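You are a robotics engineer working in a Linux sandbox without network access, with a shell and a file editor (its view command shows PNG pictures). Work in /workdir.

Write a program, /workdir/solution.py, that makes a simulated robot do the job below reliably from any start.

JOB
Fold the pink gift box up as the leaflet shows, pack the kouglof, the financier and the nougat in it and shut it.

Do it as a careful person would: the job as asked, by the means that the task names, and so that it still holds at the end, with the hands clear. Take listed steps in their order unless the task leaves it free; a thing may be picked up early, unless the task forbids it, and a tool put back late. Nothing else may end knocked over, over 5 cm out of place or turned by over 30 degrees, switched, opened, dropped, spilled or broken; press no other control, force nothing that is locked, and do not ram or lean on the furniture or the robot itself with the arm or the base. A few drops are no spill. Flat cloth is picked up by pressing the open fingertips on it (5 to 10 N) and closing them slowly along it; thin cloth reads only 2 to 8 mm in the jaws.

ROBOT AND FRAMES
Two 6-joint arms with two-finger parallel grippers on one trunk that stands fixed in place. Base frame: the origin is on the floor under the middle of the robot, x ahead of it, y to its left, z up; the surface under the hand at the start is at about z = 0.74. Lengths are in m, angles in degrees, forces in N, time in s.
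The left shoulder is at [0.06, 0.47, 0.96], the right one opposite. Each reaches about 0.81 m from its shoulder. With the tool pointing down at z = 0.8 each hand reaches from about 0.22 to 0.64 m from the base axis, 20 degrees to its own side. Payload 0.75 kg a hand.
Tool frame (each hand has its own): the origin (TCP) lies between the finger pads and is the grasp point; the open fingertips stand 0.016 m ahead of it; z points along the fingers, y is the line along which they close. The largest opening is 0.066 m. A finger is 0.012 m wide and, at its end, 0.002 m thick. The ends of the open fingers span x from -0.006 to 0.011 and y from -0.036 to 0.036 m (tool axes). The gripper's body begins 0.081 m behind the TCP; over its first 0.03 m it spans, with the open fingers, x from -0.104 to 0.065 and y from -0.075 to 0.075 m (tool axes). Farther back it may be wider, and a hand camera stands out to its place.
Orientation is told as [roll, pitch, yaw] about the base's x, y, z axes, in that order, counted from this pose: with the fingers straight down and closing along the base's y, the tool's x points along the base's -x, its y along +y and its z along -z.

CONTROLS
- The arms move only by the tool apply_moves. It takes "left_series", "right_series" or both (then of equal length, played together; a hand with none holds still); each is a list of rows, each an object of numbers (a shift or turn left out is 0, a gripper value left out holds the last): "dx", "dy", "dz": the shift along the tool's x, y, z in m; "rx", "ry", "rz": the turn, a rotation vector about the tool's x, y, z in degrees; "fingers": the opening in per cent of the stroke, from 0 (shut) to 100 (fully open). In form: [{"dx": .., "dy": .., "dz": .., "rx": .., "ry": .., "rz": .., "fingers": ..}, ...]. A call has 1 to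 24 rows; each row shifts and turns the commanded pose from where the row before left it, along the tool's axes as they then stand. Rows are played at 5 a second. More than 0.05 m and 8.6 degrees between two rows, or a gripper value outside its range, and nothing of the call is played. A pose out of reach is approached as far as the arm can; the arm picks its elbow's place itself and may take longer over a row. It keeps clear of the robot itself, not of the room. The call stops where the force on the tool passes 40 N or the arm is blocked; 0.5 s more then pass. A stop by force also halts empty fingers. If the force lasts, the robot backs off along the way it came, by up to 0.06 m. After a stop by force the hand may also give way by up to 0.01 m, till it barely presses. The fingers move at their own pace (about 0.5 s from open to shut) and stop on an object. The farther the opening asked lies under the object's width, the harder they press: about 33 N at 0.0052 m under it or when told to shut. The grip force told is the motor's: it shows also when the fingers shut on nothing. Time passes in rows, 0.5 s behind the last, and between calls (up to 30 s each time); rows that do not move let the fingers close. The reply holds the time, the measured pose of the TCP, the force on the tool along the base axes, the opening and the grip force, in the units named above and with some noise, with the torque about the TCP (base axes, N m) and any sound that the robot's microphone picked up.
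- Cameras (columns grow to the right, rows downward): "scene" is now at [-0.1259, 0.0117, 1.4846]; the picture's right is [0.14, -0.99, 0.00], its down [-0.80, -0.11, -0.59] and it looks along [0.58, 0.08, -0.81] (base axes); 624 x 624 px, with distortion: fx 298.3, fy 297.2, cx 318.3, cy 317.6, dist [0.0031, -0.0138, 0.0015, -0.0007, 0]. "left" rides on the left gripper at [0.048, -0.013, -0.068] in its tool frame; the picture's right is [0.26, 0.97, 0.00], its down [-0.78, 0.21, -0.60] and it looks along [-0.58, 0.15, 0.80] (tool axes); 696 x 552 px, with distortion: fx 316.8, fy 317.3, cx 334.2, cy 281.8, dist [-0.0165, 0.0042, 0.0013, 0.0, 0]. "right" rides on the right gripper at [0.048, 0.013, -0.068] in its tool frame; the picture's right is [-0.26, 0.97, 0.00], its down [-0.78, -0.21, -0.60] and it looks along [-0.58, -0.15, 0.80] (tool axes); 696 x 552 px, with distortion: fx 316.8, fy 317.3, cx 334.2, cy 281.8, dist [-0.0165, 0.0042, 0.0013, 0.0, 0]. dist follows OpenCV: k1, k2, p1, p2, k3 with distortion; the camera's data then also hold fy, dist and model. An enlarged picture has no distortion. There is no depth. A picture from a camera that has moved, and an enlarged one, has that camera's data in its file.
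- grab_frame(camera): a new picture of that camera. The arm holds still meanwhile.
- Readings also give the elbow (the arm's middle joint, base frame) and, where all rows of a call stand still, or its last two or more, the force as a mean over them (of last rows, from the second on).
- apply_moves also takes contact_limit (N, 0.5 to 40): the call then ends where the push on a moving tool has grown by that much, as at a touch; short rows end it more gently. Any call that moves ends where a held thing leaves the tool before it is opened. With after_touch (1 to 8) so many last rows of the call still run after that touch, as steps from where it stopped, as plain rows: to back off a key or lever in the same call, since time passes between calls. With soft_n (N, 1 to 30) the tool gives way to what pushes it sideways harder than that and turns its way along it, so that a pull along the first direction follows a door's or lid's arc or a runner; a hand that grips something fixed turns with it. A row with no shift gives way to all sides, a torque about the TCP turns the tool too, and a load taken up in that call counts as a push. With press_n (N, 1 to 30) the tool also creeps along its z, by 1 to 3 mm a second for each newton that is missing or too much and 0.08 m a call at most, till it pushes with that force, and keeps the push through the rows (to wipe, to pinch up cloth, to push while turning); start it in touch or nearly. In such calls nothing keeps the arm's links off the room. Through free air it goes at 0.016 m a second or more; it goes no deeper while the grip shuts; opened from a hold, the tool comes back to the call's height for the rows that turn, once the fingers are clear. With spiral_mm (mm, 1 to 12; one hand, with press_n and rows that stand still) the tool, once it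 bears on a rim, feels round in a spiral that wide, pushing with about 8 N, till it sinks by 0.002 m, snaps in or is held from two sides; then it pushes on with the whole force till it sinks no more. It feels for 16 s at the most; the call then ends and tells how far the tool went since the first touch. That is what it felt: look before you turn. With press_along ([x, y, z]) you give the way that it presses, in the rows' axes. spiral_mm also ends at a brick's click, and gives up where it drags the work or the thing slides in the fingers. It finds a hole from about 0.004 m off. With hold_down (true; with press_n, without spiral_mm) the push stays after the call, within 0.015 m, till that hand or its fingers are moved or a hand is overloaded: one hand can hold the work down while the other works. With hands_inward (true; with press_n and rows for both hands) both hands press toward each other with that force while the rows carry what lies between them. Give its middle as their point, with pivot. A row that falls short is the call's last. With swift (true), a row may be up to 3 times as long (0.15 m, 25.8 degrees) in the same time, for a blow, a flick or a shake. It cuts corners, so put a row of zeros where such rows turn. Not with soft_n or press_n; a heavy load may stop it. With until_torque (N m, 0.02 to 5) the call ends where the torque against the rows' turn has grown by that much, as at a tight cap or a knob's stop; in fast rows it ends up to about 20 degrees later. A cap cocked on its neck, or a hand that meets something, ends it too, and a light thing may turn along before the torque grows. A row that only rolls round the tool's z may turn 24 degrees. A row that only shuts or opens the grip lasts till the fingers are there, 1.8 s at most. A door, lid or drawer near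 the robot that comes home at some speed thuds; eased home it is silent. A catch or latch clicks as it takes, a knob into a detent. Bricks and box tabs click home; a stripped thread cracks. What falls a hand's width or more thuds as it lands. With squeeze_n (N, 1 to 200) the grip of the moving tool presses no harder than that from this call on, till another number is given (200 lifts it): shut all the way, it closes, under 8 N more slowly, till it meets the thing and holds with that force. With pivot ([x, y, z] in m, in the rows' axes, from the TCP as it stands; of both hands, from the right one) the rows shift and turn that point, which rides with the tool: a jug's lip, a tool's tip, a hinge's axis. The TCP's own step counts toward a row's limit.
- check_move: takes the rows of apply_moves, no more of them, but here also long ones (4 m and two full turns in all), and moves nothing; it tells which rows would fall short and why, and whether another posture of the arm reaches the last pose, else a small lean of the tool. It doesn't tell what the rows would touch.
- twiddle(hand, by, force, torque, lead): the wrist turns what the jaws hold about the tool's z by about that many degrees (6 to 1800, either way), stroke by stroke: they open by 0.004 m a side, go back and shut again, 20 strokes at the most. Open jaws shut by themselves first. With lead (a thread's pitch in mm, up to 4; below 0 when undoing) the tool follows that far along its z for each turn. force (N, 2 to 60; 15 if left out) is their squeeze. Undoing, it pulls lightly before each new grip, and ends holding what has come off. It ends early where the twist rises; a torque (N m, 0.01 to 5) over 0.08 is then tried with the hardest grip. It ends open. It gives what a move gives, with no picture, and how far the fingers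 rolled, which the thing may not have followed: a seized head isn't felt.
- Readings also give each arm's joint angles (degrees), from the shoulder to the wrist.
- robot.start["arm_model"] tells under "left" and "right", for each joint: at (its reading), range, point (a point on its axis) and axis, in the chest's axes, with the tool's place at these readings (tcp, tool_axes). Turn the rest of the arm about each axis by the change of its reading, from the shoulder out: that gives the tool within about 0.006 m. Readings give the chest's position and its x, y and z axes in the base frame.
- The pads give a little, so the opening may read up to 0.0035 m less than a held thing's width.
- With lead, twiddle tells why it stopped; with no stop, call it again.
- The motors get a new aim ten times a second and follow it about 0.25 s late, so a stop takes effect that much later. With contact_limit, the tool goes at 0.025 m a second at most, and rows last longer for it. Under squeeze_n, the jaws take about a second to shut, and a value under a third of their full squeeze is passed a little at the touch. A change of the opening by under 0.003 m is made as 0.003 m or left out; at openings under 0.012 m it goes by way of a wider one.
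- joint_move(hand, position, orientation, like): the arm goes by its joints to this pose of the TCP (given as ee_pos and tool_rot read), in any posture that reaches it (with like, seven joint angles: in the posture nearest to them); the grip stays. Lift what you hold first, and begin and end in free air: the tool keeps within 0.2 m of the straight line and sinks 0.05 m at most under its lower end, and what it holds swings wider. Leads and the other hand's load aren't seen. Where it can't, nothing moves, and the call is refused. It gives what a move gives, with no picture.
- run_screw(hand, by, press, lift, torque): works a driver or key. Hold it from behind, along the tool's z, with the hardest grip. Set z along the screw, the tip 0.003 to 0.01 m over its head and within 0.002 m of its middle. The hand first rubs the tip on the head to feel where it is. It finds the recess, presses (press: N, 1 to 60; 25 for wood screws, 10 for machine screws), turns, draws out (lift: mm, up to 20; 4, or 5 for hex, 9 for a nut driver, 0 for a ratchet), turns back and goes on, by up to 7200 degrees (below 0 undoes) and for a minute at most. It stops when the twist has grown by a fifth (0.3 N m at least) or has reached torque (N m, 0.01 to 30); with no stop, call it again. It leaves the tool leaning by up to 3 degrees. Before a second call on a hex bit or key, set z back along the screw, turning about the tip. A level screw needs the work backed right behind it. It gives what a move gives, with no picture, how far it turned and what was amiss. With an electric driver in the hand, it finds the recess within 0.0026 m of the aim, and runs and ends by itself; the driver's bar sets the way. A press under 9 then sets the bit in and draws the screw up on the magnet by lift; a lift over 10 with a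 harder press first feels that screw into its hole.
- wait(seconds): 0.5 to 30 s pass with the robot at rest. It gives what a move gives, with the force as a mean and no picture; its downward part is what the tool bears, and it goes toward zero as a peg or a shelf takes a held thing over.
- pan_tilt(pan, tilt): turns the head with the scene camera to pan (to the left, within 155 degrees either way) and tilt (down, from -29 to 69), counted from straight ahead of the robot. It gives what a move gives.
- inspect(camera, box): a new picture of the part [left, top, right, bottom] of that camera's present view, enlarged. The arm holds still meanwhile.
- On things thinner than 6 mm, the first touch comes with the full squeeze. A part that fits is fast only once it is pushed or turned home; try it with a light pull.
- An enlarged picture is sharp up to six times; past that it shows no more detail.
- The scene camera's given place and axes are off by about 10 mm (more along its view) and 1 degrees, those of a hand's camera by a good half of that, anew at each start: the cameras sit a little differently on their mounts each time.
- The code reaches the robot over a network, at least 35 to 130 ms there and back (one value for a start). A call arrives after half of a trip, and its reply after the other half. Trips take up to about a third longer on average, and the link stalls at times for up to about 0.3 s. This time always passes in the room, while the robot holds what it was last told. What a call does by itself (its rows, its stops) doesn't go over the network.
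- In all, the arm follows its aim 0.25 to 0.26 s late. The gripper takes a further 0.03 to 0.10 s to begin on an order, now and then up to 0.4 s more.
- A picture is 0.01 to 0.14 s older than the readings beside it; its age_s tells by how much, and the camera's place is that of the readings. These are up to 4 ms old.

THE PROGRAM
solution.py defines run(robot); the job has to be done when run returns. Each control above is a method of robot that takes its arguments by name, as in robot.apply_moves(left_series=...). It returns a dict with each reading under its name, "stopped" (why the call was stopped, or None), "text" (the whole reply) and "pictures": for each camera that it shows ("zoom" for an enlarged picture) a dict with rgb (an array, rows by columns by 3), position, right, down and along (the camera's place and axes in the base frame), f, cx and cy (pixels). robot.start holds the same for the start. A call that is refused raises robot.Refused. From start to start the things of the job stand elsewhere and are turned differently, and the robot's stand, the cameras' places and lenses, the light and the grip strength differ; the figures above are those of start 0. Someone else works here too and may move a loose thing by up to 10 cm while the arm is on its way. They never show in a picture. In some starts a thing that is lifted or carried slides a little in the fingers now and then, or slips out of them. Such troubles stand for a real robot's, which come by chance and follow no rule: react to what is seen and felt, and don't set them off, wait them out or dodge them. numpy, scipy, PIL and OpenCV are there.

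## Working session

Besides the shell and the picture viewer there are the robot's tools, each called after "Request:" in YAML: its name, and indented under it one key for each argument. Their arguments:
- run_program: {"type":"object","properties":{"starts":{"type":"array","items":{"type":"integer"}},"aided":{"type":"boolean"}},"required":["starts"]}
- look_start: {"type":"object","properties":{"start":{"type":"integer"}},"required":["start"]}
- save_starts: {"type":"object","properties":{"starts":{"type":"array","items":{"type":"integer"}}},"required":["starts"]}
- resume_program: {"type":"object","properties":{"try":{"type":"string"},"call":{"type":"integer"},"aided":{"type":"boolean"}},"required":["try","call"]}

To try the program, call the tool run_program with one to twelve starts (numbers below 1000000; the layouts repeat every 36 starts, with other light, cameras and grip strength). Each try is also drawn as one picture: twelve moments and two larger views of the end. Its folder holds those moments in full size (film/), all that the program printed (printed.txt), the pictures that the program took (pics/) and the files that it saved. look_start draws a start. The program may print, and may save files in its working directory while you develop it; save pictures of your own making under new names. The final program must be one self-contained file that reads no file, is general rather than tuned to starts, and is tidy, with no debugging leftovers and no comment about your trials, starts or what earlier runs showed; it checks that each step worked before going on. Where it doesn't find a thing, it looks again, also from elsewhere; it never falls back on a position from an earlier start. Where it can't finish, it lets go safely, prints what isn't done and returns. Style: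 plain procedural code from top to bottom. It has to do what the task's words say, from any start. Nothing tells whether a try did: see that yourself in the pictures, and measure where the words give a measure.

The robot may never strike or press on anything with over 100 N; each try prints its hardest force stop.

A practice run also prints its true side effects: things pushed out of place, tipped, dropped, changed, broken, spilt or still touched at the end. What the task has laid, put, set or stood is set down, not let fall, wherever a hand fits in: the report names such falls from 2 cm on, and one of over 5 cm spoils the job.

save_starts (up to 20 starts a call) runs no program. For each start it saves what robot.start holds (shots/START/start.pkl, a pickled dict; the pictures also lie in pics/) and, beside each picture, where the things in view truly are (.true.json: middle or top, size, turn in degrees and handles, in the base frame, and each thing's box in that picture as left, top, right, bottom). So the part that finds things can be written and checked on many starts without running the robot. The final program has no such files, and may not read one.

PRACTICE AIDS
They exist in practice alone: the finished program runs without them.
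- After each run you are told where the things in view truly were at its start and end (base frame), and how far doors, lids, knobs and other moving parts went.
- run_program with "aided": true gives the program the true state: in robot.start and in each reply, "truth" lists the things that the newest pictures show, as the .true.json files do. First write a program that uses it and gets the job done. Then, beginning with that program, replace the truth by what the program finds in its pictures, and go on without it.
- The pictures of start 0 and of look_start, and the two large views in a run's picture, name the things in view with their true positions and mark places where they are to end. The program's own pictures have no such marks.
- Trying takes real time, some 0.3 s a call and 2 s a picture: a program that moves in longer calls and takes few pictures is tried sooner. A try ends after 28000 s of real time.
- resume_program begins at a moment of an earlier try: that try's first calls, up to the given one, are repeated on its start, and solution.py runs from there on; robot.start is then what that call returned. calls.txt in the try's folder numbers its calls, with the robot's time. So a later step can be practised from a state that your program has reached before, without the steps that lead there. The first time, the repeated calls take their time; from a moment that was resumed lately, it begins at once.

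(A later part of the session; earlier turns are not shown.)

Request:
run_program:
  starts: [30,31,32,33,34,35,57,59,61,62]

```text
start 30: the program ran to its end; ended at 1489 s after 808 calls; force stops 0; side effects: none; picture: runs/137_start30/film.png
truly, at the start (base frame, m): pink gift box middle [0.382, 0.249, 0.741], turned -61.0 degrees; kouglof middle [0.601, -0.07, 0.755], turned 107.0 degrees; pink gift box inside top [0.386, 0.251, 0.743], turned -61.0 degrees; financier middle [0.525, -0.093, 0.753], turned 107.0 degrees; nougat middle [0.448, -0.116, 0.754], turned 107.0 degrees; pink gift box front wall middle [0.312, 0.209, 0.741], turned to 0.0 degrees (shut 90.0, open 0.0); gold cake dish middle [0.525, -0.093, 0.744], turned 107.0 degrees; pink gift box right front ear middle [0.375, 0.099, 0.741], turned to -0.0 degrees (shut 90.0, open 0.0); pink gift box right inner wall middle [0.481, 0.073, 0.741], turned to 0.0 degrees (shut 90.0, open 0.0); pink gift box right wall top middle [0.465, 0.101, 0.741], turned to -0.0 degrees (shut 90.0, open 0.0); pink gift box right outer wall middle [0.449, 0.129, 0.741], turned to -0.0 degrees (shut 90.0, open 0.0); pink gift box left front ear middle [0.251, 0.321, 0.741], turned to -0.0 degrees (shut 90.0, open 0.0); twine spool middle [0.415, -0.34, 0.757], turned 180.0 degrees; pink gift box back wall middle [0.453, 0.288, 0.741], turned to -0.0 degrees (shut 90.0, open 0.0); pink gift box left outer wall middle [0.315, 0.369, 0.741], turned to -0.0 degrees (shut 90.0, open 0.0); pink gift box right back ear middle [0.513, 0.176, 0.741], turned to 0.0 degrees (shut 90.0, open 0.0)
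truly, at the end (base frame, m): pink gift box middle [0.321, 0.114, 0.741], turned -87.0 degrees; pink gift box left wall top middle [0.315, 0.219, 0.8], turned to 88.2 degrees (shut 90.0, open 0.0); twine spool middle [0.415, -0.34, 0.757], turned 180.0 degrees; pink gift box left outer wall middle [0.315, 0.222, 0.771], turned to 89.5 degrees (shut 90.0, open 0.0); pink gift box left front ear middle [0.286, 0.218, 0.769], turned to 89.4 degrees (shut 90.0, open 0.0); pink gift box left inner wall middle [0.315, 0.215, 0.772], turned to 91.0 degrees (shut 90.0, open 0.0); pink gift box left lid wing middle [0.317, 0.208, 0.776], turned to 96.8 degrees (shut 90.0, open 0.0); twine spool middle [0.535, -0.34, 0.757], turned 180.0 degrees; pink gift box lid middle [0.321, 0.114, 0.797], turned to 91.3 degrees (shut 90.0, open 0.0); slate platter middle [0.485, 0.62, 0.743], turned -90.0 degrees; pink gift box front wall middle [0.269, 0.111, 0.77], turned to 89.1 degrees (shut 90.0, open 0.0); pink gift box tuck flap middle [0.272, 0.112, 0.769], turned to 88.2 degrees (shut 90.0, open 0.0); pink gift box back wall middle [0.371, 0.117, 0.771], turned to 91.3 degrees (shut 90.0, open 0.0)
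truly, parts that move: pink gift box front wall turns from 90 (shut) to 0 (open) degrees: 0 at the start, 0 to 148.3 on the way, 89.1 at the end; pink gift box right front ear turns from 90 (shut) to 0 (open) degrees: -0 at the start, -27.8 to 152 on the way, 89.4 at the end; pink gift box right inner wall turns from 90 (shut) to 0 (open) degrees: 0 at the start, 0 to 108.7 on the way, 84.6 at the end; pink gift box right wall top turns from 90 (shut) to 0 (open) degrees: -0 at the start, -0.7 to 96.2 on the way, 94.7 at the end; pink gift box right outer wall turns from 90 (shut) to 0 (open) degrees: -0 at the start, -0.1 to 90.4 on the way, 89.6 at the end; pink gift box left front ear turns from 90 (shut) to 0 (open) degrees: -0 at the start, -27.8 to 158.7 on the way, 89.4 at the end; pink gift box back wall turns from 90 (shut) to 0 (open) degrees: -0 at the start, -0 to 148.7 on the way, 91.3 at the end; pink gift box left outer wall turns from 90 (shut) to 0 (open) degrees: -0 at the start, -0.1 to 90.6 on the way, 89.5 at the end
The box is folded, packed and shut.

start 31: the program ran to its end; ended at 161 s after 93 calls; force stops 0; side effects: none; picture: runs/137_start31/film.png
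truly, at the start (base frame, m): pink gift box middle [0.417, 0.135, 0.741], turned -52.0 degrees; kouglof middle [0.491, -0.19, 0.755], turned 114.0 degrees; pink gift box inside top [0.42, 0.137, 0.743], turned -52.0 degrees; financier middle [0.418, -0.222, 0.753], turned 114.0 degrees; nougat middle [0.345, -0.255, 0.754], turned 114.0 degrees; pink gift box front wall middle [0.353, 0.085, 0.741], turned to 0.0 degrees (shut 90.0, open 0.0); gold cake dish middle [0.418, -0.222, 0.744], turned 114.0 degrees; pink gift box left front ear middle [0.276, 0.187, 0.741], turned to -0.0 degrees (shut 90.0, open 0.0); pink gift box right front ear middle [0.432, -0.014, 0.741], turned to -0.0 degrees (shut 90.0, open 0.0); pink gift box left outer wall middle [0.332, 0.243, 0.741], turned to -0.0 degrees (shut 90.0, open 0.0); pink gift box back wall middle [0.48, 0.184, 0.741], turned to -0.0 degrees (shut 90.0, open 0.0); pink gift box right outer wall middle [0.501, 0.026, 0.741], turned to -0.0 degrees (shut 90.0, open 0.0); pink gift box left wall top middle [0.313, 0.269, 0.741], turned to -0.0 degrees (shut 90.0, open 0.0); twine spool middle [0.415, -0.44, 0.757], turned 180.0 degrees; pink gift box left back ear middle [0.401, 0.284, 0.741], turned to 0.0 degrees (shut 90.0, open 0.0); pink gift box right wall top middle [0.521, 0.001, 0.741], turned to -0.0 degrees (shut 90.0, open 0.0)
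truly, at the end (base frame, m): pink gift box middle [0.417, 0.135, 0.741], turned -52.0 degrees; kouglof middle [0.491, -0.19, 0.755], turned 114.0 degrees; pink gift box inside top [0.42, 0.137, 0.743], turned -52.0 degrees; financier middle [0.418, -0.222, 0.753], turned 114.0 degrees; nougat middle [0.345, -0.255, 0.754], turned 114.0 degrees; twine spool middle [0.415, -0.44, 0.757], turned 180.0 degrees; pink gift box left inner wall middle [0.293, 0.294, 0.741], turned to -0.0 degrees (shut 90.0, open 0.0); pink gift box left wall top middle [0.313, 0.269, 0.741], turned to -0.0 degrees (shut 90.0, open 0.0); pink gift box left back ear middle [0.401, 0.284, 0.741], turned to 0.0 degrees (shut 90.0, open 0.0); pink gift box left outer wall middle [0.332, 0.243, 0.741], turned to -0.0 degrees (shut 90.0, open 0.0); pink gift box left lid wing middle [0.471, 0.326, 0.741], turned to 0.0 degrees (shut 90.0, open 0.0); slate platter middle [0.485, 0.52, 0.743], turned -90.0 degrees; pink gift box left front ear middle [0.276, 0.187, 0.741], turned to -0.0 degrees (shut 90.0, open 0.0); twine spool middle [0.535, -0.44, 0.757], turned 180.0 degrees; gold cake dish middle [0.418, -0.222, 0.744], turned 114.0 degrees; pink gift box back wall middle [0.48, 0.184, 0.741], turned to -0.0 degrees (shut 90.0, open 0.0)
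truly, parts that move: pink gift box front wall turns from 90 (shut) to 0 (open) degrees: 0 at the start, 0 to 0 on the way, 0 at the end; pink gift box left front ear turns from 90 (shut) to 0 (open) degrees: -0 at the start, -0 to -0 on the way, -0 at the end; pink gift box right front ear turns from 90 (shut) to 0 (open) degrees: -0 at the start, -0 to -0 on the way, -0 at the end; pink gift box left outer wall turns from 90 (shut) to 0 (open) degrees: -0 at the start, -0 to -0 on the way, -0 at the end; pink gift box back wall turns from 90 (shut) to 0 (open) degrees: -0 at the start, -0 to -0 on the way, -0 at the end; pink gift box right outer wall turns from 90 (shut) to 0 (open) degrees: -0 at the start, -0 to -0 on the way, -0 at the end; pink gift box left wall top turns from 90 (shut) to 0 (open) degrees: -0 at the start, -0 to -0 on the way, -0 at the end; pink gift box left back ear turns from 90 (shut) to 0 (open) degrees: 0 at the start, 0 to 0 on the way, 0 at the end
Not done: folding the box, packing the cakes, shutting the box (the right hand's camera does not make out the flat box).

start 32: the program ran to its end; ended at 1424 s after 809 calls; force stops 0; side effects: none; picture: runs/137_start32/film.png
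truly, at the start (base frame, m): pink gift box middle [0.326, 0.169, 0.741], turned -119.0 degrees; kouglof middle [0.409, -0.199, 0.755], turned -95.0 degrees; pink gift box inside top [0.33, 0.167, 0.743], turned -119.0 degrees; financier middle [0.489, -0.206, 0.753], turned -95.0 degrees; nougat middle [0.569, -0.212, 0.754], turned -95.0 degrees; pink gift box back wall middle [0.397, 0.13, 0.741], turned to -0.0 degrees (shut 90.0, open 0.0); pink gift box right back ear middle [0.334, 0.019, 0.741], turned to 0.0 degrees (shut 90.0, open 0.0); pink gift box right outer wall middle [0.26, 0.048, 0.741], turned to -0.0 degrees (shut 90.0, open 0.0); pink gift box right wall top middle [0.244, 0.02, 0.741], turned to -0.0 degrees (shut 90.0, open 0.0); pink gift box lid middle [0.466, 0.091, 0.741], turned to -0.0 degrees (shut 90.0, open 0.0); pink gift box right lid wing middle [0.409, -0.012, 0.741], turned to 0.0 degrees (shut 90.0, open 0.0); pink gift box front wall middle [0.256, 0.208, 0.741], turned to 0.0 degrees (shut 90.0, open 0.0); pink gift box right inner wall middle [0.229, -0.007, 0.741], turned to 0.0 degrees (shut 90.0, open 0.0); pink gift box left back ear middle [0.457, 0.242, 0.741], turned to 0.0 degrees (shut 90.0, open 0.0); gold cake dish middle [0.489, -0.206, 0.744], turned -95.0 degrees; twine spool middle [0.365, -0.39, 0.757], turned 180.0 degrees
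truly, at the end (base frame, m): pink gift box middle [0.337, 0.106, 0.741], turned -88.0 degrees; twine spool middle [0.365, -0.39, 0.757], turned 180.0 degrees; pink gift box left wall top middle [0.333, 0.212, 0.8], turned to 89.1 degrees (shut 90.0, open 0.0); pink gift box left front ear middle [0.304, 0.21, 0.769], turned to 89.4 degrees (shut 90.0, open 0.0); pink gift box left outer wall middle [0.333, 0.215, 0.771], turned to 89.5 degrees (shut 90.0, open 0.0); pink gift box left inner wall middle [0.333, 0.208, 0.771], turned to 90.2 degrees (shut 90.0, open 0.0); pink gift box left lid wing middle [0.334, 0.201, 0.776], turned to 96.5 degrees (shut 90.0, open 0.0); twine spool middle [0.485, -0.39, 0.757], turned 180.0 degrees; slate platter middle [0.435, 0.57, 0.743], turned -90.0 degrees; pink gift box lid middle [0.337, 0.106, 0.797], turned to 91.3 degrees (shut 90.0, open 0.0); pink gift box front wall middle [0.285, 0.105, 0.77], turned to 89.1 degrees (shut 90.0, open 0.0); pink gift box tuck flap middle [0.288, 0.105, 0.769], turned to 88.2 degrees (shut 90.0, open 0.0); gold cake dish middle [0.489, -0.206, 0.744], turned -95.0 degrees; pink gift box back wall middle [0.388, 0.108, 0.771], turned to 91.3 degrees (shut 90.0, open 0.0)
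truly, parts that move: pink gift box back wall turns from 90 (shut) to 0 (open) degrees: -0 at the start, -0 to 153.6 on the way, 91.3 at the end; pink gift box right back ear turns from 90 (shut) to 0 (open) degrees: 0 at the start, -54.1 to 147.3 on the way, 89.5 at the end; pink gift box right outer wall turns from 90 (shut) to 0 (open) degrees: -0 at the start, -0.1 to 90.5 on the way, 89.6 at the end; pink gift box right wall top turns from 90 (shut) to 0 (open) degrees: -0 at the start, -0.2 to 95.1 on the way, 94.7 at the end; pink gift box lid turns from 90 (shut) to 0 (open) degrees: -0 at the start, -45.2 to 91.4 on the way, 91.3 at the end; pink gift box right lid wing turns from 90 (shut) to 0 (open) degrees: 0 at the start, -7.1 to 165.3 on the way, 98.2 at the end; pink gift box front wall turns from 90 (shut) to 0 (open) degrees: 0 at the start, 0 to 151.3 on the way, 89.1 at the end; pink gift box right inner wall turns from 90 (shut) to 0 (open) degrees: 0 at the start, 0 to 109.1 on the way, 84.6 at the end
The box is folded, packed and shut.

start 33: the program ran to its end; ended at 125 s after 64 calls; force stops 0; side effects: none; picture: runs/137_start33/film.png
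truly, at the start (base frame, m): pink gift box middle [0.29, 0.046, 0.741], turned -68.0 degrees; kouglof middle [0.497, -0.259, 0.755], turned 127.0 degrees; pink gift box inside top [0.293, 0.048, 0.743], turned -68.0 degrees; financier middle [0.433, -0.307, 0.753], turned 127.0 degrees; nougat middle [0.37, -0.356, 0.754], turned 127.0 degrees; pink gift box back wall middle [0.364, 0.077, 0.741], turned to -0.0 degrees (shut 90.0, open 0.0); pink gift box right back ear middle [0.41, -0.042, 0.741], turned to 0.0 degrees (shut 90.0, open 0.0); pink gift box right outer wall middle [0.341, -0.081, 0.741], turned to -0.0 degrees (shut 90.0, open 0.0); twine spool middle [0.365, -0.49, 0.757], turned -180.0 degrees; pink gift box lid middle [0.438, 0.106, 0.741], turned to -0.0 degrees (shut 90.0, open 0.0); pink gift box right lid wing middle [0.482, -0.004, 0.741], turned to 0.0 degrees (shut 90.0, open 0.0); pink gift box front wall middle [0.215, 0.017, 0.741], turned to 0.0 degrees (shut 90.0, open 0.0); pink gift box right wall top middle [0.353, -0.111, 0.741], turned to -0.0 degrees (shut 90.0, open 0.0); gold cake dish middle [0.433, -0.307, 0.744], turned 127.0 degrees; pink gift box right front ear middle [0.264, -0.101, 0.741], turned to -0.0 degrees (shut 90.0, open 0.0); pink gift box right inner wall middle [0.365, -0.14, 0.741], turned to -0.0 degrees (shut 90.0, open 0.0)
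truly, at the end (base frame, m): pink gift box middle [0.29, 0.046, 0.741], turned -68.0 degrees; kouglof middle [0.497, -0.259, 0.755], turned 127.0 degrees; pink gift box inside top [0.293, 0.048, 0.743], turned -68.0 degrees; financier middle [0.433, -0.307, 0.753], turned 127.0 degrees; nougat middle [0.37, -0.356, 0.754], turned 127.0 degrees; twine spool middle [0.365, -0.49, 0.757], turned -180.0 degrees; slate platter middle [0.435, 0.47, 0.743], turned -90.0 degrees; pink gift box left inner wall middle [0.215, 0.233, 0.741], turned to -0.0 degrees (shut 90.0, open 0.0); twine spool middle [0.485, -0.49, 0.757], turned -180.0 degrees; gold cake dish middle [0.433, -0.307, 0.744], turned 127.0 degrees; pink gift box left wall top middle [0.226, 0.204, 0.741], turned to -0.0 degrees (shut 90.0, open 0.0); pink gift box left back ear middle [0.316, 0.194, 0.741], turned to 0.0 degrees (shut 90.0, open 0.0); pink gift box left lid wing middle [0.394, 0.216, 0.741], turned to 0.0 degrees (shut 90.0, open 0.0); pink gift box left outer wall middle [0.238, 0.174, 0.741], turned to -0.0 degrees (shut 90.0, open 0.0); pink gift box left front ear middle [0.169, 0.135, 0.741], turned to -0.0 degrees (shut 90.0, open 0.0); pink gift box right inner wall middle [0.365, -0.14, 0.741], turned to -0.0 degrees (shut 90.0, open 0.0)
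truly, parts that move: pink gift box back wall turns from 90 (shut) to 0 (open) degrees: -0 at the start, -0 to -0 on the way, -0 at the end; pink gift box right back ear turns from 90 (shut) to 0 (open) degrees: 0 at the start, 0 to 0 on the way, 0 at the end; pink gift box right outer wall turns from 90 (shut) to 0 (open) degrees: -0 at the start, -0 to -0 on the way, -0 at the end; pink gift box lid turns from 90 (shut) to 0 (open) degrees: -0 at the start, -0 to -0 on the way, -0 at the end; pink gift box right lid wing turns from 90 (shut) to 0 (open) degrees: 0 at the start, 0 to 0 on the way, 0 at the end; pink gift box front wall turns from 90 (shut) to 0 (open) degrees: 0 at the start, 0 to 0 on the way, 0 at the end; pink gift box right wall top turns from 90 (shut) to 0 (open) degrees: -0 at the start, -0 to -0 on the way, -0 at the end; pink gift box right front ear turns from 90 (shut) to 0 (open) degrees: -0 at the start, -0 to -0 on the way, -0 at the end
Not done: folding the box, packing the cakes, shutting the box (the left hand's camera does not make out the flat box).

start 34: the program ran to its end; ended at 1381 s after 793 calls; force stops 0; side effects: none; picture: runs/137_start34/film.png
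truly, at the start (base frame, m): pink gift box middle [0.328, 0.267, 0.741], turned -92.0 degrees; kouglof middle [0.359, -0.09, 0.755], turned -89.0 degrees; pink gift box inside top [0.332, 0.266, 0.743], turned -92.0 degrees; financier middle [0.439, -0.088, 0.753], turned -89.0 degrees; nougat middle [0.519, -0.086, 0.754], turned -89.0 degrees; gold cake dish middle [0.439, -0.088, 0.744], turned -89.0 degrees; pink gift box right inner wall middle [0.32, 0.065, 0.741], turned to 0.0 degrees (shut 90.0, open 0.0); pink gift box right wall top middle [0.321, 0.097, 0.741], turned to -0.0 degrees (shut 90.0, open 0.0); pink gift box right outer wall middle [0.323, 0.129, 0.741], turned to -0.0 degrees (shut 90.0, open 0.0); pink gift box right back ear middle [0.402, 0.136, 0.741], turned to 0.0 degrees (shut 90.0, open 0.0); pink gift box back wall middle [0.409, 0.263, 0.741], turned to -0.0 degrees (shut 90.0, open 0.0); pink gift box front wall middle [0.248, 0.27, 0.741], turned to 0.0 degrees (shut 90.0, open 0.0); pink gift box right front ear middle [0.244, 0.142, 0.741], turned to -0.0 degrees (shut 90.0, open 0.0); pink gift box lid middle [0.487, 0.26, 0.741], turned to -0.0 degrees (shut 90.0, open 0.0); pink gift box right lid wing middle [0.483, 0.142, 0.741], turned to 0.0 degrees (shut 90.0, open 0.0); pink gift box left back ear middle [0.412, 0.391, 0.741], turned to 0.0 degrees (shut 90.0, open 0.0)
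truly, at the end (base frame, m): pink gift box middle [0.321, 0.117, 0.741], turned -84.0 degrees; pink gift box left wall top middle [0.311, 0.221, 0.8], turned to 89.0 degrees (shut 90.0, open 0.0); pink gift box left outer wall middle [0.31, 0.225, 0.771], turned to 89.5 degrees (shut 90.0, open 0.0); pink gift box left front ear middle [0.281, 0.218, 0.769], turned to 89.4 degrees (shut 90.0, open 0.0); twine spool middle [0.415, -0.29, 0.757], turned 180.0 degrees; pink gift box left inner wall middle [0.311, 0.217, 0.771], turned to 90.3 degrees (shut 90.0, open 0.0); pink gift box left lid wing middle [0.313, 0.211, 0.776], turned to 97.2 degrees (shut 90.0, open 0.0); pink gift box lid middle [0.321, 0.117, 0.797], turned to 91.3 degrees (shut 90.0, open 0.0); twine spool middle [0.535, -0.29, 0.757], turned 180.0 degrees; pink gift box front wall middle [0.269, 0.111, 0.77], turned to 89.1 degrees (shut 90.0, open 0.0); pink gift box tuck flap middle [0.272, 0.112, 0.769], turned to 88.2 degrees (shut 90.0, open 0.0); pink gift box back wall middle [0.371, 0.122, 0.771], turned to 91.3 degrees (shut 90.0, open 0.0); slate platter middle [0.485, 0.67, 0.743], turned -90.0 degrees
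truly, parts that move: pink gift box right inner wall turns from 90 (shut) to 0 (open) degrees: 0 at the start, 0 to 109.1 on the way, 84.5 at the end; pink gift box right wall top turns from 90 (shut) to 0 (open) degrees: -0 at the start, -0.5 to 99.3 on the way, 94.7 at the end; pink gift box right outer wall turns from 90 (shut) to 0 (open) degrees: -0 at the start, -0.1 to 90.5 on the way, 89.6 at the end; pink gift box right back ear turns from 90 (shut) to 0 (open) degrees: 0 at the start, -56.3 to 147.2 on the way, 89.5 at the end; pink gift box back wall turns from 90 (shut) to 0 (open) degrees: -0 at the start, -0 to 154.2 on the way, 91.3 at the end; pink gift box front wall turns from 90 (shut) to 0 (open) degrees: 0 at the start, 0 to 149.8 on the way, 89.1 at the end; pink gift box right front ear turns from 90 (shut) to 0 (open) degrees: -0 at the start, -33.6 to 154.9 on the way, 89.4 at the end; pink gift box lid turns from 90 (shut) to 0 (open) degrees: -0 at the start, -48.1 to 91.4 on the way, 91.3 at the end
The box is folded, packed and shut.

start 35: the program ran to its end; ended at 1431 s after 776 calls; force stops 0; side effects: none; picture: runs/137_start35/film.png
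truly, at the start (base frame, m): pink gift box middle [0.323, 0.102, 0.741], turned -87.0 degrees; kouglof middle [0.49, -0.199, 0.755], turned 111.0 degrees; pink gift box inside top [0.327, 0.102, 0.743], turned -87.0 degrees; financier middle [0.415, -0.227, 0.753], turned 111.0 degrees; nougat middle [0.341, -0.256, 0.754], turned 111.0 degrees; gold cake dish middle [0.415, -0.227, 0.744], turned 111.0 degrees; pink gift box back wall middle [0.403, 0.105, 0.741], turned to -0.0 degrees (shut 90.0, open 0.0); pink gift box front wall middle [0.243, 0.098, 0.741], turned to 0.0 degrees (shut 90.0, open 0.0); pink gift box right outer wall middle [0.329, -0.036, 0.741], turned to -0.0 degrees (shut 90.0, open 0.0); pink gift box right back ear middle [0.408, -0.022, 0.741], turned to 0.0 degrees (shut 90.0, open 0.0); pink gift box right inner wall middle [0.332, -0.099, 0.741], turned to 0.0 degrees (shut 90.0, open 0.0); pink gift box lid middle [0.482, 0.109, 0.741], turned to -0.0 degrees (shut 90.0, open 0.0); pink gift box left outer wall middle [0.316, 0.239, 0.741], turned to -0.0 degrees (shut 90.0, open 0.0); pink gift box left back ear middle [0.396, 0.233, 0.741], turned to 0.0 degrees (shut 90.0, open 0.0); pink gift box right front ear middle [0.25, -0.029, 0.741], turned to -0.0 degrees (shut 90.0, open 0.0); pink gift box right wall top middle [0.331, -0.068, 0.741], turned to -0.0 degrees (shut 90.0, open 0.0)
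truly, at the end (base frame, m): pink gift box middle [0.328, 0.106, 0.741], turned -90.0 degrees; twine spool middle [0.415, -0.44, 0.757], turned -180.0 degrees; pink gift box left wall top middle [0.327, 0.211, 0.799], turned to 91.3 degrees (shut 90.0, open 0.0); pink gift box left front ear middle [0.298, 0.211, 0.769], turned to 89.4 degrees (shut 90.0, open 0.0); pink gift box left outer wall middle [0.327, 0.215, 0.771], turned to 89.5 degrees (shut 90.0, open 0.0); pink gift box left inner wall middle [0.327, 0.207, 0.771], turned to 88.0 degrees (shut 90.0, open 0.0); pink gift box left lid wing middle [0.328, 0.2, 0.776], turned to 98.7 degrees (shut 90.0, open 0.0); slate platter middle [0.485, 0.52, 0.743], turned -90.0 degrees; gold cake dish middle [0.415, -0.227, 0.744], turned 111.0 degrees; twine spool middle [0.535, -0.44, 0.757], turned -180.0 degrees; pink gift box lid middle [0.328, 0.106, 0.797], turned to 91.3 degrees (shut 90.0, open 0.0); pink gift box front wall middle [0.276, 0.106, 0.77], turned to 89.1 degrees (shut 90.0, open 0.0); pink gift box tuck flap middle [0.279, 0.106, 0.769], turned to 88.2 degrees (shut 90.0, open 0.0); pink gift box back wall middle [0.379, 0.106, 0.771], turned to 91.3 degrees (shut 90.0, open 0.0)
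truly, parts that move: pink gift box back wall turns from 90 (shut) to 0 (open) degrees: -0 at the start, -0 to 149.5 on the way, 91.3 at the end; pink gift box front wall turns from 90 (shut) to 0 (open) degrees: 0 at the start, 0 to 150.2 on the way, 89.1 at the end; pink gift box right outer wall turns from 90 (shut) to 0 (open) degrees: -0 at the start, -0.1 to 90.4 on the way, 89.5 at the end; pink gift box right back ear turns from 90 (shut) to 0 (open) degrees: 0 at the start, -38.9 to 146.7 on the way, 89.5 at the end; pink gift box right inner wall turns from 90 (shut) to 0 (open) degrees: 0 at the start, 0 to 109 on the way, 90.7 at the end; pink gift box lid turns from 90 (shut) to 0 (open) degrees: -0 at the start, -41.6 to 91.4 on the way, 91.3 at the end; pink gift box left outer wall turns from 90 (shut) to 0 (open) degrees: -0 at the start, -0.1 to 90.5 on the way, 89.5 at the end; pink gift box left back ear turns from 90 (shut) to 0 (open) degrees: 0 at the start, -38.9 to 150 on the way, 89.5 at the end
The box is folded, packed and shut.

start 57: the program ran to its end; ended at 1384 s after 793 calls; force stops 0; side effects: none; picture: runs/137_start57/film.png
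truly, at the start (base frame, m): pink gift box middle [0.32, 0.213, 0.741], turned -116.0 degrees; kouglof middle [0.447, -0.077, 0.755], turned 119.0 degrees; pink gift box inside top [0.323, 0.211, 0.743], turned -116.0 degrees; financier middle [0.377, -0.116, 0.753], turned 119.0 degrees; nougat middle [0.307, -0.155, 0.754], turned 119.0 degrees; gold cake dish middle [0.377, -0.116, 0.744], turned 119.0 degrees; pink gift box right lid wing middle [0.411, 0.036, 0.741], turned to 0.0 degrees (shut 90.0, open 0.0); pink gift box right back ear middle [0.334, 0.063, 0.741], turned to 0.0 degrees (shut 90.0, open 0.0); pink gift box right inner wall middle [0.231, 0.032, 0.741], turned to 0.0 degrees (shut 90.0, open 0.0); pink gift box right wall top middle [0.245, 0.06, 0.741], turned to -0.0 degrees (shut 90.0, open 0.0); pink gift box right outer wall middle [0.259, 0.089, 0.741], turned to -0.0 degrees (shut 90.0, open 0.0); twine spool middle [0.365, -0.29, 0.757], turned 180.0 degrees; pink gift box back wall middle [0.392, 0.177, 0.741], turned to -0.0 degrees (shut 90.0, open 0.0); pink gift box front wall middle [0.247, 0.248, 0.741], turned to 0.0 degrees (shut 90.0, open 0.0); pink gift box lid middle [0.463, 0.142, 0.741], turned to -0.0 degrees (shut 90.0, open 0.0); twine spool middle [0.485, -0.29, 0.757], turned 180.0 degrees
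truly, at the end (base frame, m): pink gift box middle [0.332, 0.113, 0.741], turned -86.0 degrees; pink gift box left wall top middle [0.325, 0.218, 0.799], turned to 90.8 degrees (shut 90.0, open 0.0); twine spool middle [0.365, -0.29, 0.757], turned 180.0 degrees; pink gift box left outer wall middle [0.325, 0.222, 0.771], turned to 89.5 degrees (shut 90.0, open 0.0); pink gift box left front ear middle [0.296, 0.216, 0.769], turned to 89.4 degrees (shut 90.0, open 0.0); pink gift box left inner wall middle [0.326, 0.215, 0.771], turned to 88.5 degrees (shut 90.0, open 0.0); pink gift box left lid wing middle [0.327, 0.208, 0.776], turned to 96.5 degrees (shut 90.0, open 0.0); twine spool middle [0.485, -0.29, 0.757], turned 180.0 degrees; pink gift box lid middle [0.332, 0.113, 0.797], turned to 91.3 degrees (shut 90.0, open 0.0); slate platter middle [0.435, 0.67, 0.743], turned -90.0 degrees; pink gift box front wall middle [0.28, 0.11, 0.77], turned to 89.1 degrees (shut 90.0, open 0.0); pink gift box tuck flap middle [0.283, 0.11, 0.769], turned to 88.2 degrees (shut 90.0, open 0.0); pink gift box back wall middle [0.383, 0.117, 0.771], turned to 91.3 degrees (shut 90.0, open 0.0); gold cake dish middle [0.377, -0.116, 0.744], turned 119.0 degrees
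truly, parts that move: pink gift box right lid wing turns from 90 (shut) to 0 (open) degrees: 0 at the start, -4.6 to 163.6 on the way, 96.8 at the end; pink gift box right back ear turns from 90 (shut) to 0 (open) degrees: 0 at the start, -52.6 to 151.4 on the way, 89.5 at the end; pink gift box right inner wall turns from 90 (shut) to 0 (open) degrees: 0 at the start, 0 to 108.8 on the way, 92.5 at the end; pink gift box right wall top turns from 90 (shut) to 0 (open) degrees: -0 at the start, -0.5 to 95.5 on the way, 86.8 at the end; pink gift box right outer wall turns from 90 (shut) to 0 (open) degrees: -0 at the start, -0.1 to 90.5 on the way, 89.5 at the end; pink gift box back wall turns from 90 (shut) to 0 (open) degrees: -0 at the start, -0 to 153 on the way, 91.3 at the end; pink gift box front wall turns from 90 (shut) to 0 (open) degrees: 0 at the start, 0 to 140.3 on the way, 89.1 at the end; pink gift box lid turns from 90 (shut) to 0 (open) degrees: -0 at the start, -46.6 to 91.4 on the way, 91.3 at the end
The box is folded, packed and shut.

start 59: the program ran to its end; ended at 1374 s after 786 calls; force stops 0; side effects: none; picture: runs/137_start59/film.png
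truly, at the start (base frame, m): pink gift box middle [0.333, 0.058, 0.741], turned -103.0 degrees; kouglof middle [0.379, -0.289, 0.755], turned -74.0 degrees; pink gift box inside top [0.337, 0.057, 0.743], turned -103.0 degrees; financier middle [0.456, -0.267, 0.753], turned -74.0 degrees; nougat middle [0.533, -0.245, 0.754], turned -74.0 degrees; twine spool middle [0.415, -0.44, 0.757], turned 180.0 degrees; pink gift box back wall middle [0.411, 0.04, 0.741], turned to -0.0 degrees (shut 90.0, open 0.0); pink gift box front wall middle [0.254, 0.076, 0.741], turned to 0.0 degrees (shut 90.0, open 0.0); twine spool middle [0.535, -0.44, 0.757], turned 180.0 degrees; pink gift box left outer wall middle [0.364, 0.192, 0.741], turned to -0.0 degrees (shut 90.0, open 0.0); pink gift box left back ear middle [0.438, 0.165, 0.741], turned to 0.0 degrees (shut 90.0, open 0.0); pink gift box lid middle [0.488, 0.023, 0.741], turned to -0.0 degrees (shut 90.0, open 0.0); pink gift box right outer wall middle [0.302, -0.076, 0.741], turned to -0.0 degrees (shut 90.0, open 0.0); pink gift box right back ear middle [0.381, -0.084, 0.741], turned to 0.0 degrees (shut 90.0, open 0.0); pink gift box left front ear middle [0.284, 0.2, 0.741], turned to -0.0 degrees (shut 90.0, open 0.0); gold cake dish middle [0.456, -0.267, 0.744], turned -74.0 degrees
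truly, at the end (base frame, m): pink gift box middle [0.331, 0.112, 0.741], turned -90.0 degrees; twine spool middle [0.415, -0.44, 0.757], turned 180.0 degrees; pink gift box left wall top middle [0.331, 0.217, 0.8], turned to 89.0 degrees (shut 90.0, open 0.0); pink gift box left front ear middle [0.302, 0.217, 0.769], turned to 89.4 degrees (shut 90.0, open 0.0); pink gift box left outer wall middle [0.331, 0.22, 0.771], turned to 89.5 degrees (shut 90.0, open 0.0); pink gift box left inner wall middle [0.331, 0.213, 0.771], turned to 90.3 degrees (shut 90.0, open 0.0); pink gift box left lid wing middle [0.332, 0.206, 0.776], turned to 98.3 degrees (shut 90.0, open 0.0); slate platter middle [0.485, 0.52, 0.743], turned -90.0 degrees; gold cake dish middle [0.456, -0.267, 0.744], turned -74.0 degrees; twine spool middle [0.535, -0.44, 0.757], turned 180.0 degrees; pink gift box lid middle [0.331, 0.112, 0.797], turned to 91.3 degrees (shut 90.0, open 0.0); pink gift box front wall middle [0.279, 0.112, 0.77], turned to 89.1 degrees (shut 90.0, open 0.0); pink gift box tuck flap middle [0.282, 0.112, 0.769], turned to 88.2 degrees (shut 90.0, open 0.0); pink gift box back wall middle [0.382, 0.112, 0.771], turned to 91.3 degrees (shut 90.0, open 0.0)
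truly, parts that move: pink gift box back wall turns from 90 (shut) to 0 (open) degrees: -0 at the start, -0 to 146.8 on the way, 91.3 at the end; pink gift box front wall turns from 90 (shut) to 0 (open) degrees: 0 at the start, 0 to 147.2 on the way, 89.1 at the end; pink gift box left outer wall turns from 90 (shut) to 0 (open) degrees: -0 at the start, -0.1 to 90.5 on the way, 89.5 at the end; pink gift box left back ear turns from 90 (shut) to 0 (open) degrees: 0 at the start, -27.9 to 154.4 on the way, 89.5 at the end; pink gift box lid turns from 90 (shut) to 0 (open) degrees: -0 at the start, -36.6 to 91.4 on the way, 91.3 at the end; pink gift box right outer wall turns from 90 (shut) to 0 (open) degrees: -0 at the start, -0.1 to 90.3 on the way, 89.5 at the end; pink gift box right back ear turns from 90 (shut) to 0 (open) degrees: 0 at the start, -27.9 to 146.5 on the way, 89.5 at the end; pink gift box left front ear turns from 90 (shut) to 0 (open) degrees: -0 at the start, -25.5 to 150.1 on the way, 89.4 at the end
The box is folded, packed and shut.

start 61: the program ran to its end; ended at 1605 s after 875 calls; force stops 0; side effects: none; picture: runs/137_start61/film.png
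truly, at the start (base frame, m): pink gift box middle [0.316, 0.158, 0.741], turned -60.0 degrees; kouglof middle [0.558, -0.228, 0.755], turned 99.0 degrees; pink gift box inside top [0.319, 0.16, 0.743], turned -60.0 degrees; financier middle [0.479, -0.24, 0.753], turned 99.0 degrees; nougat middle [0.4, -0.252, 0.754], turned 99.0 degrees; pink gift box right outer wall middle [0.383, 0.038, 0.741], turned to -0.0 degrees (shut 90.0, open 0.0); pink gift box front wall middle [0.246, 0.118, 0.741], turned to 0.0 degrees (shut 90.0, open 0.0); pink gift box right front ear middle [0.31, 0.008, 0.741], turned to -0.0 degrees (shut 90.0, open 0.0); pink gift box back wall middle [0.386, 0.198, 0.741], turned to -0.0 degrees (shut 90.0, open 0.0); pink gift box right back ear middle [0.447, 0.086, 0.741], turned to 0.0 degrees (shut 90.0, open 0.0); pink gift box right wall top middle [0.399, 0.01, 0.741], turned to -0.0 degrees (shut 90.0, open 0.0); gold cake dish middle [0.479, -0.24, 0.744], turned 99.0 degrees; pink gift box right inner wall middle [0.415, -0.017, 0.741], turned to 0.0 degrees (shut 90.0, open 0.0); twine spool middle [0.365, -0.39, 0.757], turned 180.0 degrees; pink gift box lid middle [0.454, 0.236, 0.741], turned to -0.0 degrees (shut 90.0, open 0.0); pink gift box right lid wing middle [0.513, 0.134, 0.741], turned to 0.0 degrees (shut 90.0, open 0.0)
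truly, at the end (base frame, m): pink gift box middle [0.326, 0.106, 0.741], turned -91.0 degrees; twine spool middle [0.365, -0.39, 0.757], turned 180.0 degrees; pink gift box left wall top middle [0.328, 0.211, 0.8], turned to 88.8 degrees (shut 90.0, open 0.0); pink gift box left front ear middle [0.299, 0.212, 0.769], turned to 89.4 degrees (shut 90.0, open 0.0); pink gift box left outer wall middle [0.328, 0.215, 0.771], turned to 89.5 degrees (shut 90.0, open 0.0); pink gift box left inner wall middle [0.328, 0.208, 0.771], turned to 90.5 degrees (shut 90.0, open 0.0); pink gift box left lid wing middle [0.329, 0.201, 0.776], turned to 94.9 degrees (shut 90.0, open 0.0); twine spool middle [0.485, -0.39, 0.757], turned 180.0 degrees; slate platter middle [0.435, 0.57, 0.743], turned -90.0 degrees; pink gift box lid middle [0.326, 0.106, 0.797], turned to 91.3 degrees (shut 90.0, open 0.0); gold cake dish middle [0.479, -0.24, 0.744], turned 99.0 degrees; pink gift box front wall middle [0.274, 0.107, 0.77], turned to 89.1 degrees (shut 90.0, open 0.0); pink gift box tuck flap middle [0.277, 0.107, 0.769], turned to 88.2 degrees (shut 90.0, open 0.0); pink gift box back wall middle [0.377, 0.105, 0.771], turned to 91.3 degrees (shut 90.0, open 0.0)
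truly, parts that move: pink gift box right outer wall turns from 90 (shut) to 0 (open) degrees: -0 at the start, -0.1 to 90.5 on the way, 89.5 at the end; pink gift box front wall turns from 90 (shut) to 0 (open) degrees: 0 at the start, 0 to 139.5 on the way, 89.1 at the end; pink gift box right front ear turns from 90 (shut) to 0 (open) degrees: -0 at the start, -6.7 to 151 on the way, 89.4 at the end; pink gift box back wall turns from 90 (shut) to 0 (open) degrees: -0 at the start, -0 to 152 on the way, 91.3 at the end; pink gift box right back ear turns from 90 (shut) to 0 (open) degrees: 0 at the start, -48.5 to 148.1 on the way, 89.5 at the end; pink gift box right wall top turns from 90 (shut) to 0 (open) degrees: -0 at the start, -0.6 to 92.9 on the way, 86.7 at the end; pink gift box right inner wall turns from 90 (shut) to 0 (open) degrees: 0 at the start, 0 to 109.1 on the way, 92.6 at the end; pink gift box lid turns from 90 (shut) to 0 (open) degrees: -0 at the start, -45.4 to 91.4 on the way, 91.3 at the end
While packing the cakes: the kouglof is not under the hand.
The box is folded, packed and shut.

start 62: the program ran to its end; ended at 1468 s after 800 calls; force stops 1, the hardest at 40 N; side effects: none; picture: runs/137_start62/film.png
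truly, at the start (base frame, m): pink gift box middle [0.264, 0.004, 0.741], turned -97.0 degrees; kouglof middle [0.346, -0.286, 0.755], turned -95.0 degrees; pink gift box inside top [0.268, 0.004, 0.743], turned -97.0 degrees; financier middle [0.425, -0.292, 0.753], turned -95.0 degrees; nougat middle [0.505, -0.299, 0.754], turned -95.0 degrees; pink gift box back wall middle [0.344, -0.006, 0.741], turned to -0.0 degrees (shut 90.0, open 0.0); pink gift box front wall middle [0.185, 0.015, 0.741], turned to 0.0 degrees (shut 90.0, open 0.0); pink gift box left outer wall middle [0.282, 0.141, 0.741], turned to -0.0 degrees (shut 90.0, open 0.0); pink gift box left back ear middle [0.359, 0.12, 0.741], turned to 0.0 degrees (shut 90.0, open 0.0); pink gift box lid middle [0.422, -0.016, 0.741], turned to -0.0 degrees (shut 90.0, open 0.0); pink gift box right outer wall middle [0.246, -0.132, 0.741], turned to -0.0 degrees (shut 90.0, open 0.0); pink gift box right back ear middle [0.326, -0.132, 0.741], turned to 0.0 degrees (shut 90.0, open 0.0); pink gift box left front ear middle [0.203, 0.141, 0.741], turned to -0.0 degrees (shut 90.0, open 0.0); pink gift box left wall top middle [0.287, 0.173, 0.741], turned to -0.0 degrees (shut 90.0, open 0.0); twine spool middle [0.365, -0.44, 0.757], turned -180.0 degrees; pink gift box left lid wing middle [0.438, 0.101, 0.741], turned to 0.0 degrees (shut 90.0, open 0.0)
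truly, at the end (base frame, m): pink gift box middle [0.325, 0.114, 0.741], turned -89.0 degrees; twine spool middle [0.365, -0.44, 0.757], turned -180.0 degrees; pink gift box left wall top middle [0.324, 0.22, 0.8], turned to 88.4 degrees (shut 90.0, open 0.0); pink gift box left front ear middle [0.294, 0.219, 0.769], turned to 89.4 degrees (shut 90.0, open 0.0); pink gift box left outer wall middle [0.324, 0.223, 0.771], turned to 89.5 degrees (shut 90.0, open 0.0); pink gift box left inner wall middle [0.324, 0.216, 0.772], turned to 90.9 degrees (shut 90.0, open 0.0); slate platter middle [0.435, 0.52, 0.743], turned -90.0 degrees; pink gift box left lid wing middle [0.325, 0.208, 0.776], turned to 98.4 degrees (shut 90.0, open 0.0); twine spool middle [0.485, -0.44, 0.757], turned -180.0 degrees; gold cake dish middle [0.425, -0.292, 0.744], turned -95.0 degrees; pink gift box lid middle [0.325, 0.114, 0.797], turned to 91.4 degrees (shut 90.0, open 0.0); pink gift box front wall middle [0.273, 0.114, 0.77], turned to 89.1 degrees (shut 90.0, open 0.0); pink gift box tuck flap middle [0.276, 0.114, 0.769], turned to 88.2 degrees (shut 90.0, open 0.0); pink gift box back wall middle [0.376, 0.115, 0.771], turned to 91.3 degrees (shut 90.0, open 0.0)
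truly, parts that move: pink gift box back wall turns from 90 (shut) to 0 (open) degrees: -0 at the start, -0 to 152.2 on the way, 91.3 at the end; pink gift box front wall turns from 90 (shut) to 0 (open) degrees: 0 at the start, -0.1 to 145.9 on the way, 89.1 at the end; pink gift box left outer wall turns from 90 (shut) to 0 (open) degrees: -0 at the start, -0.1 to 90.5 on the way, 89.5 at the end; pink gift box left back ear turns from 90 (shut) to 0 (open) degrees: 0 at the start, -49.4 to 153.2 on the way, 89.5 at the end; pink gift box lid turns from 90 (shut) to 0 (open) degrees: -0 at the start, -45.3 to 91.4 on the way, 91.4 at the end; pink gift box right outer wall turns from 90 (shut) to 0 (open) degrees: -0 at the start, -0.1 to 90.4 on the way, 89.5 at the end; pink gift box right back ear turns from 90 (shut) to 0 (open) degrees: 0 at the start, -49.4 to 150.9 on the way, 89.5 at the end; pink gift box left front ear turns from 90 (shut) to 0 (open) degrees: -0 at the start, -22 to 156.6 on the way, 89.4 at the end
While tipping the front wall up: a move was stopped: stopped in row 2 (left hand): the force on the tool passed its limit at 40 N (the readings are from after the stop); the commanded pose is now the measured one.
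The box is folded, packed and shut.
```

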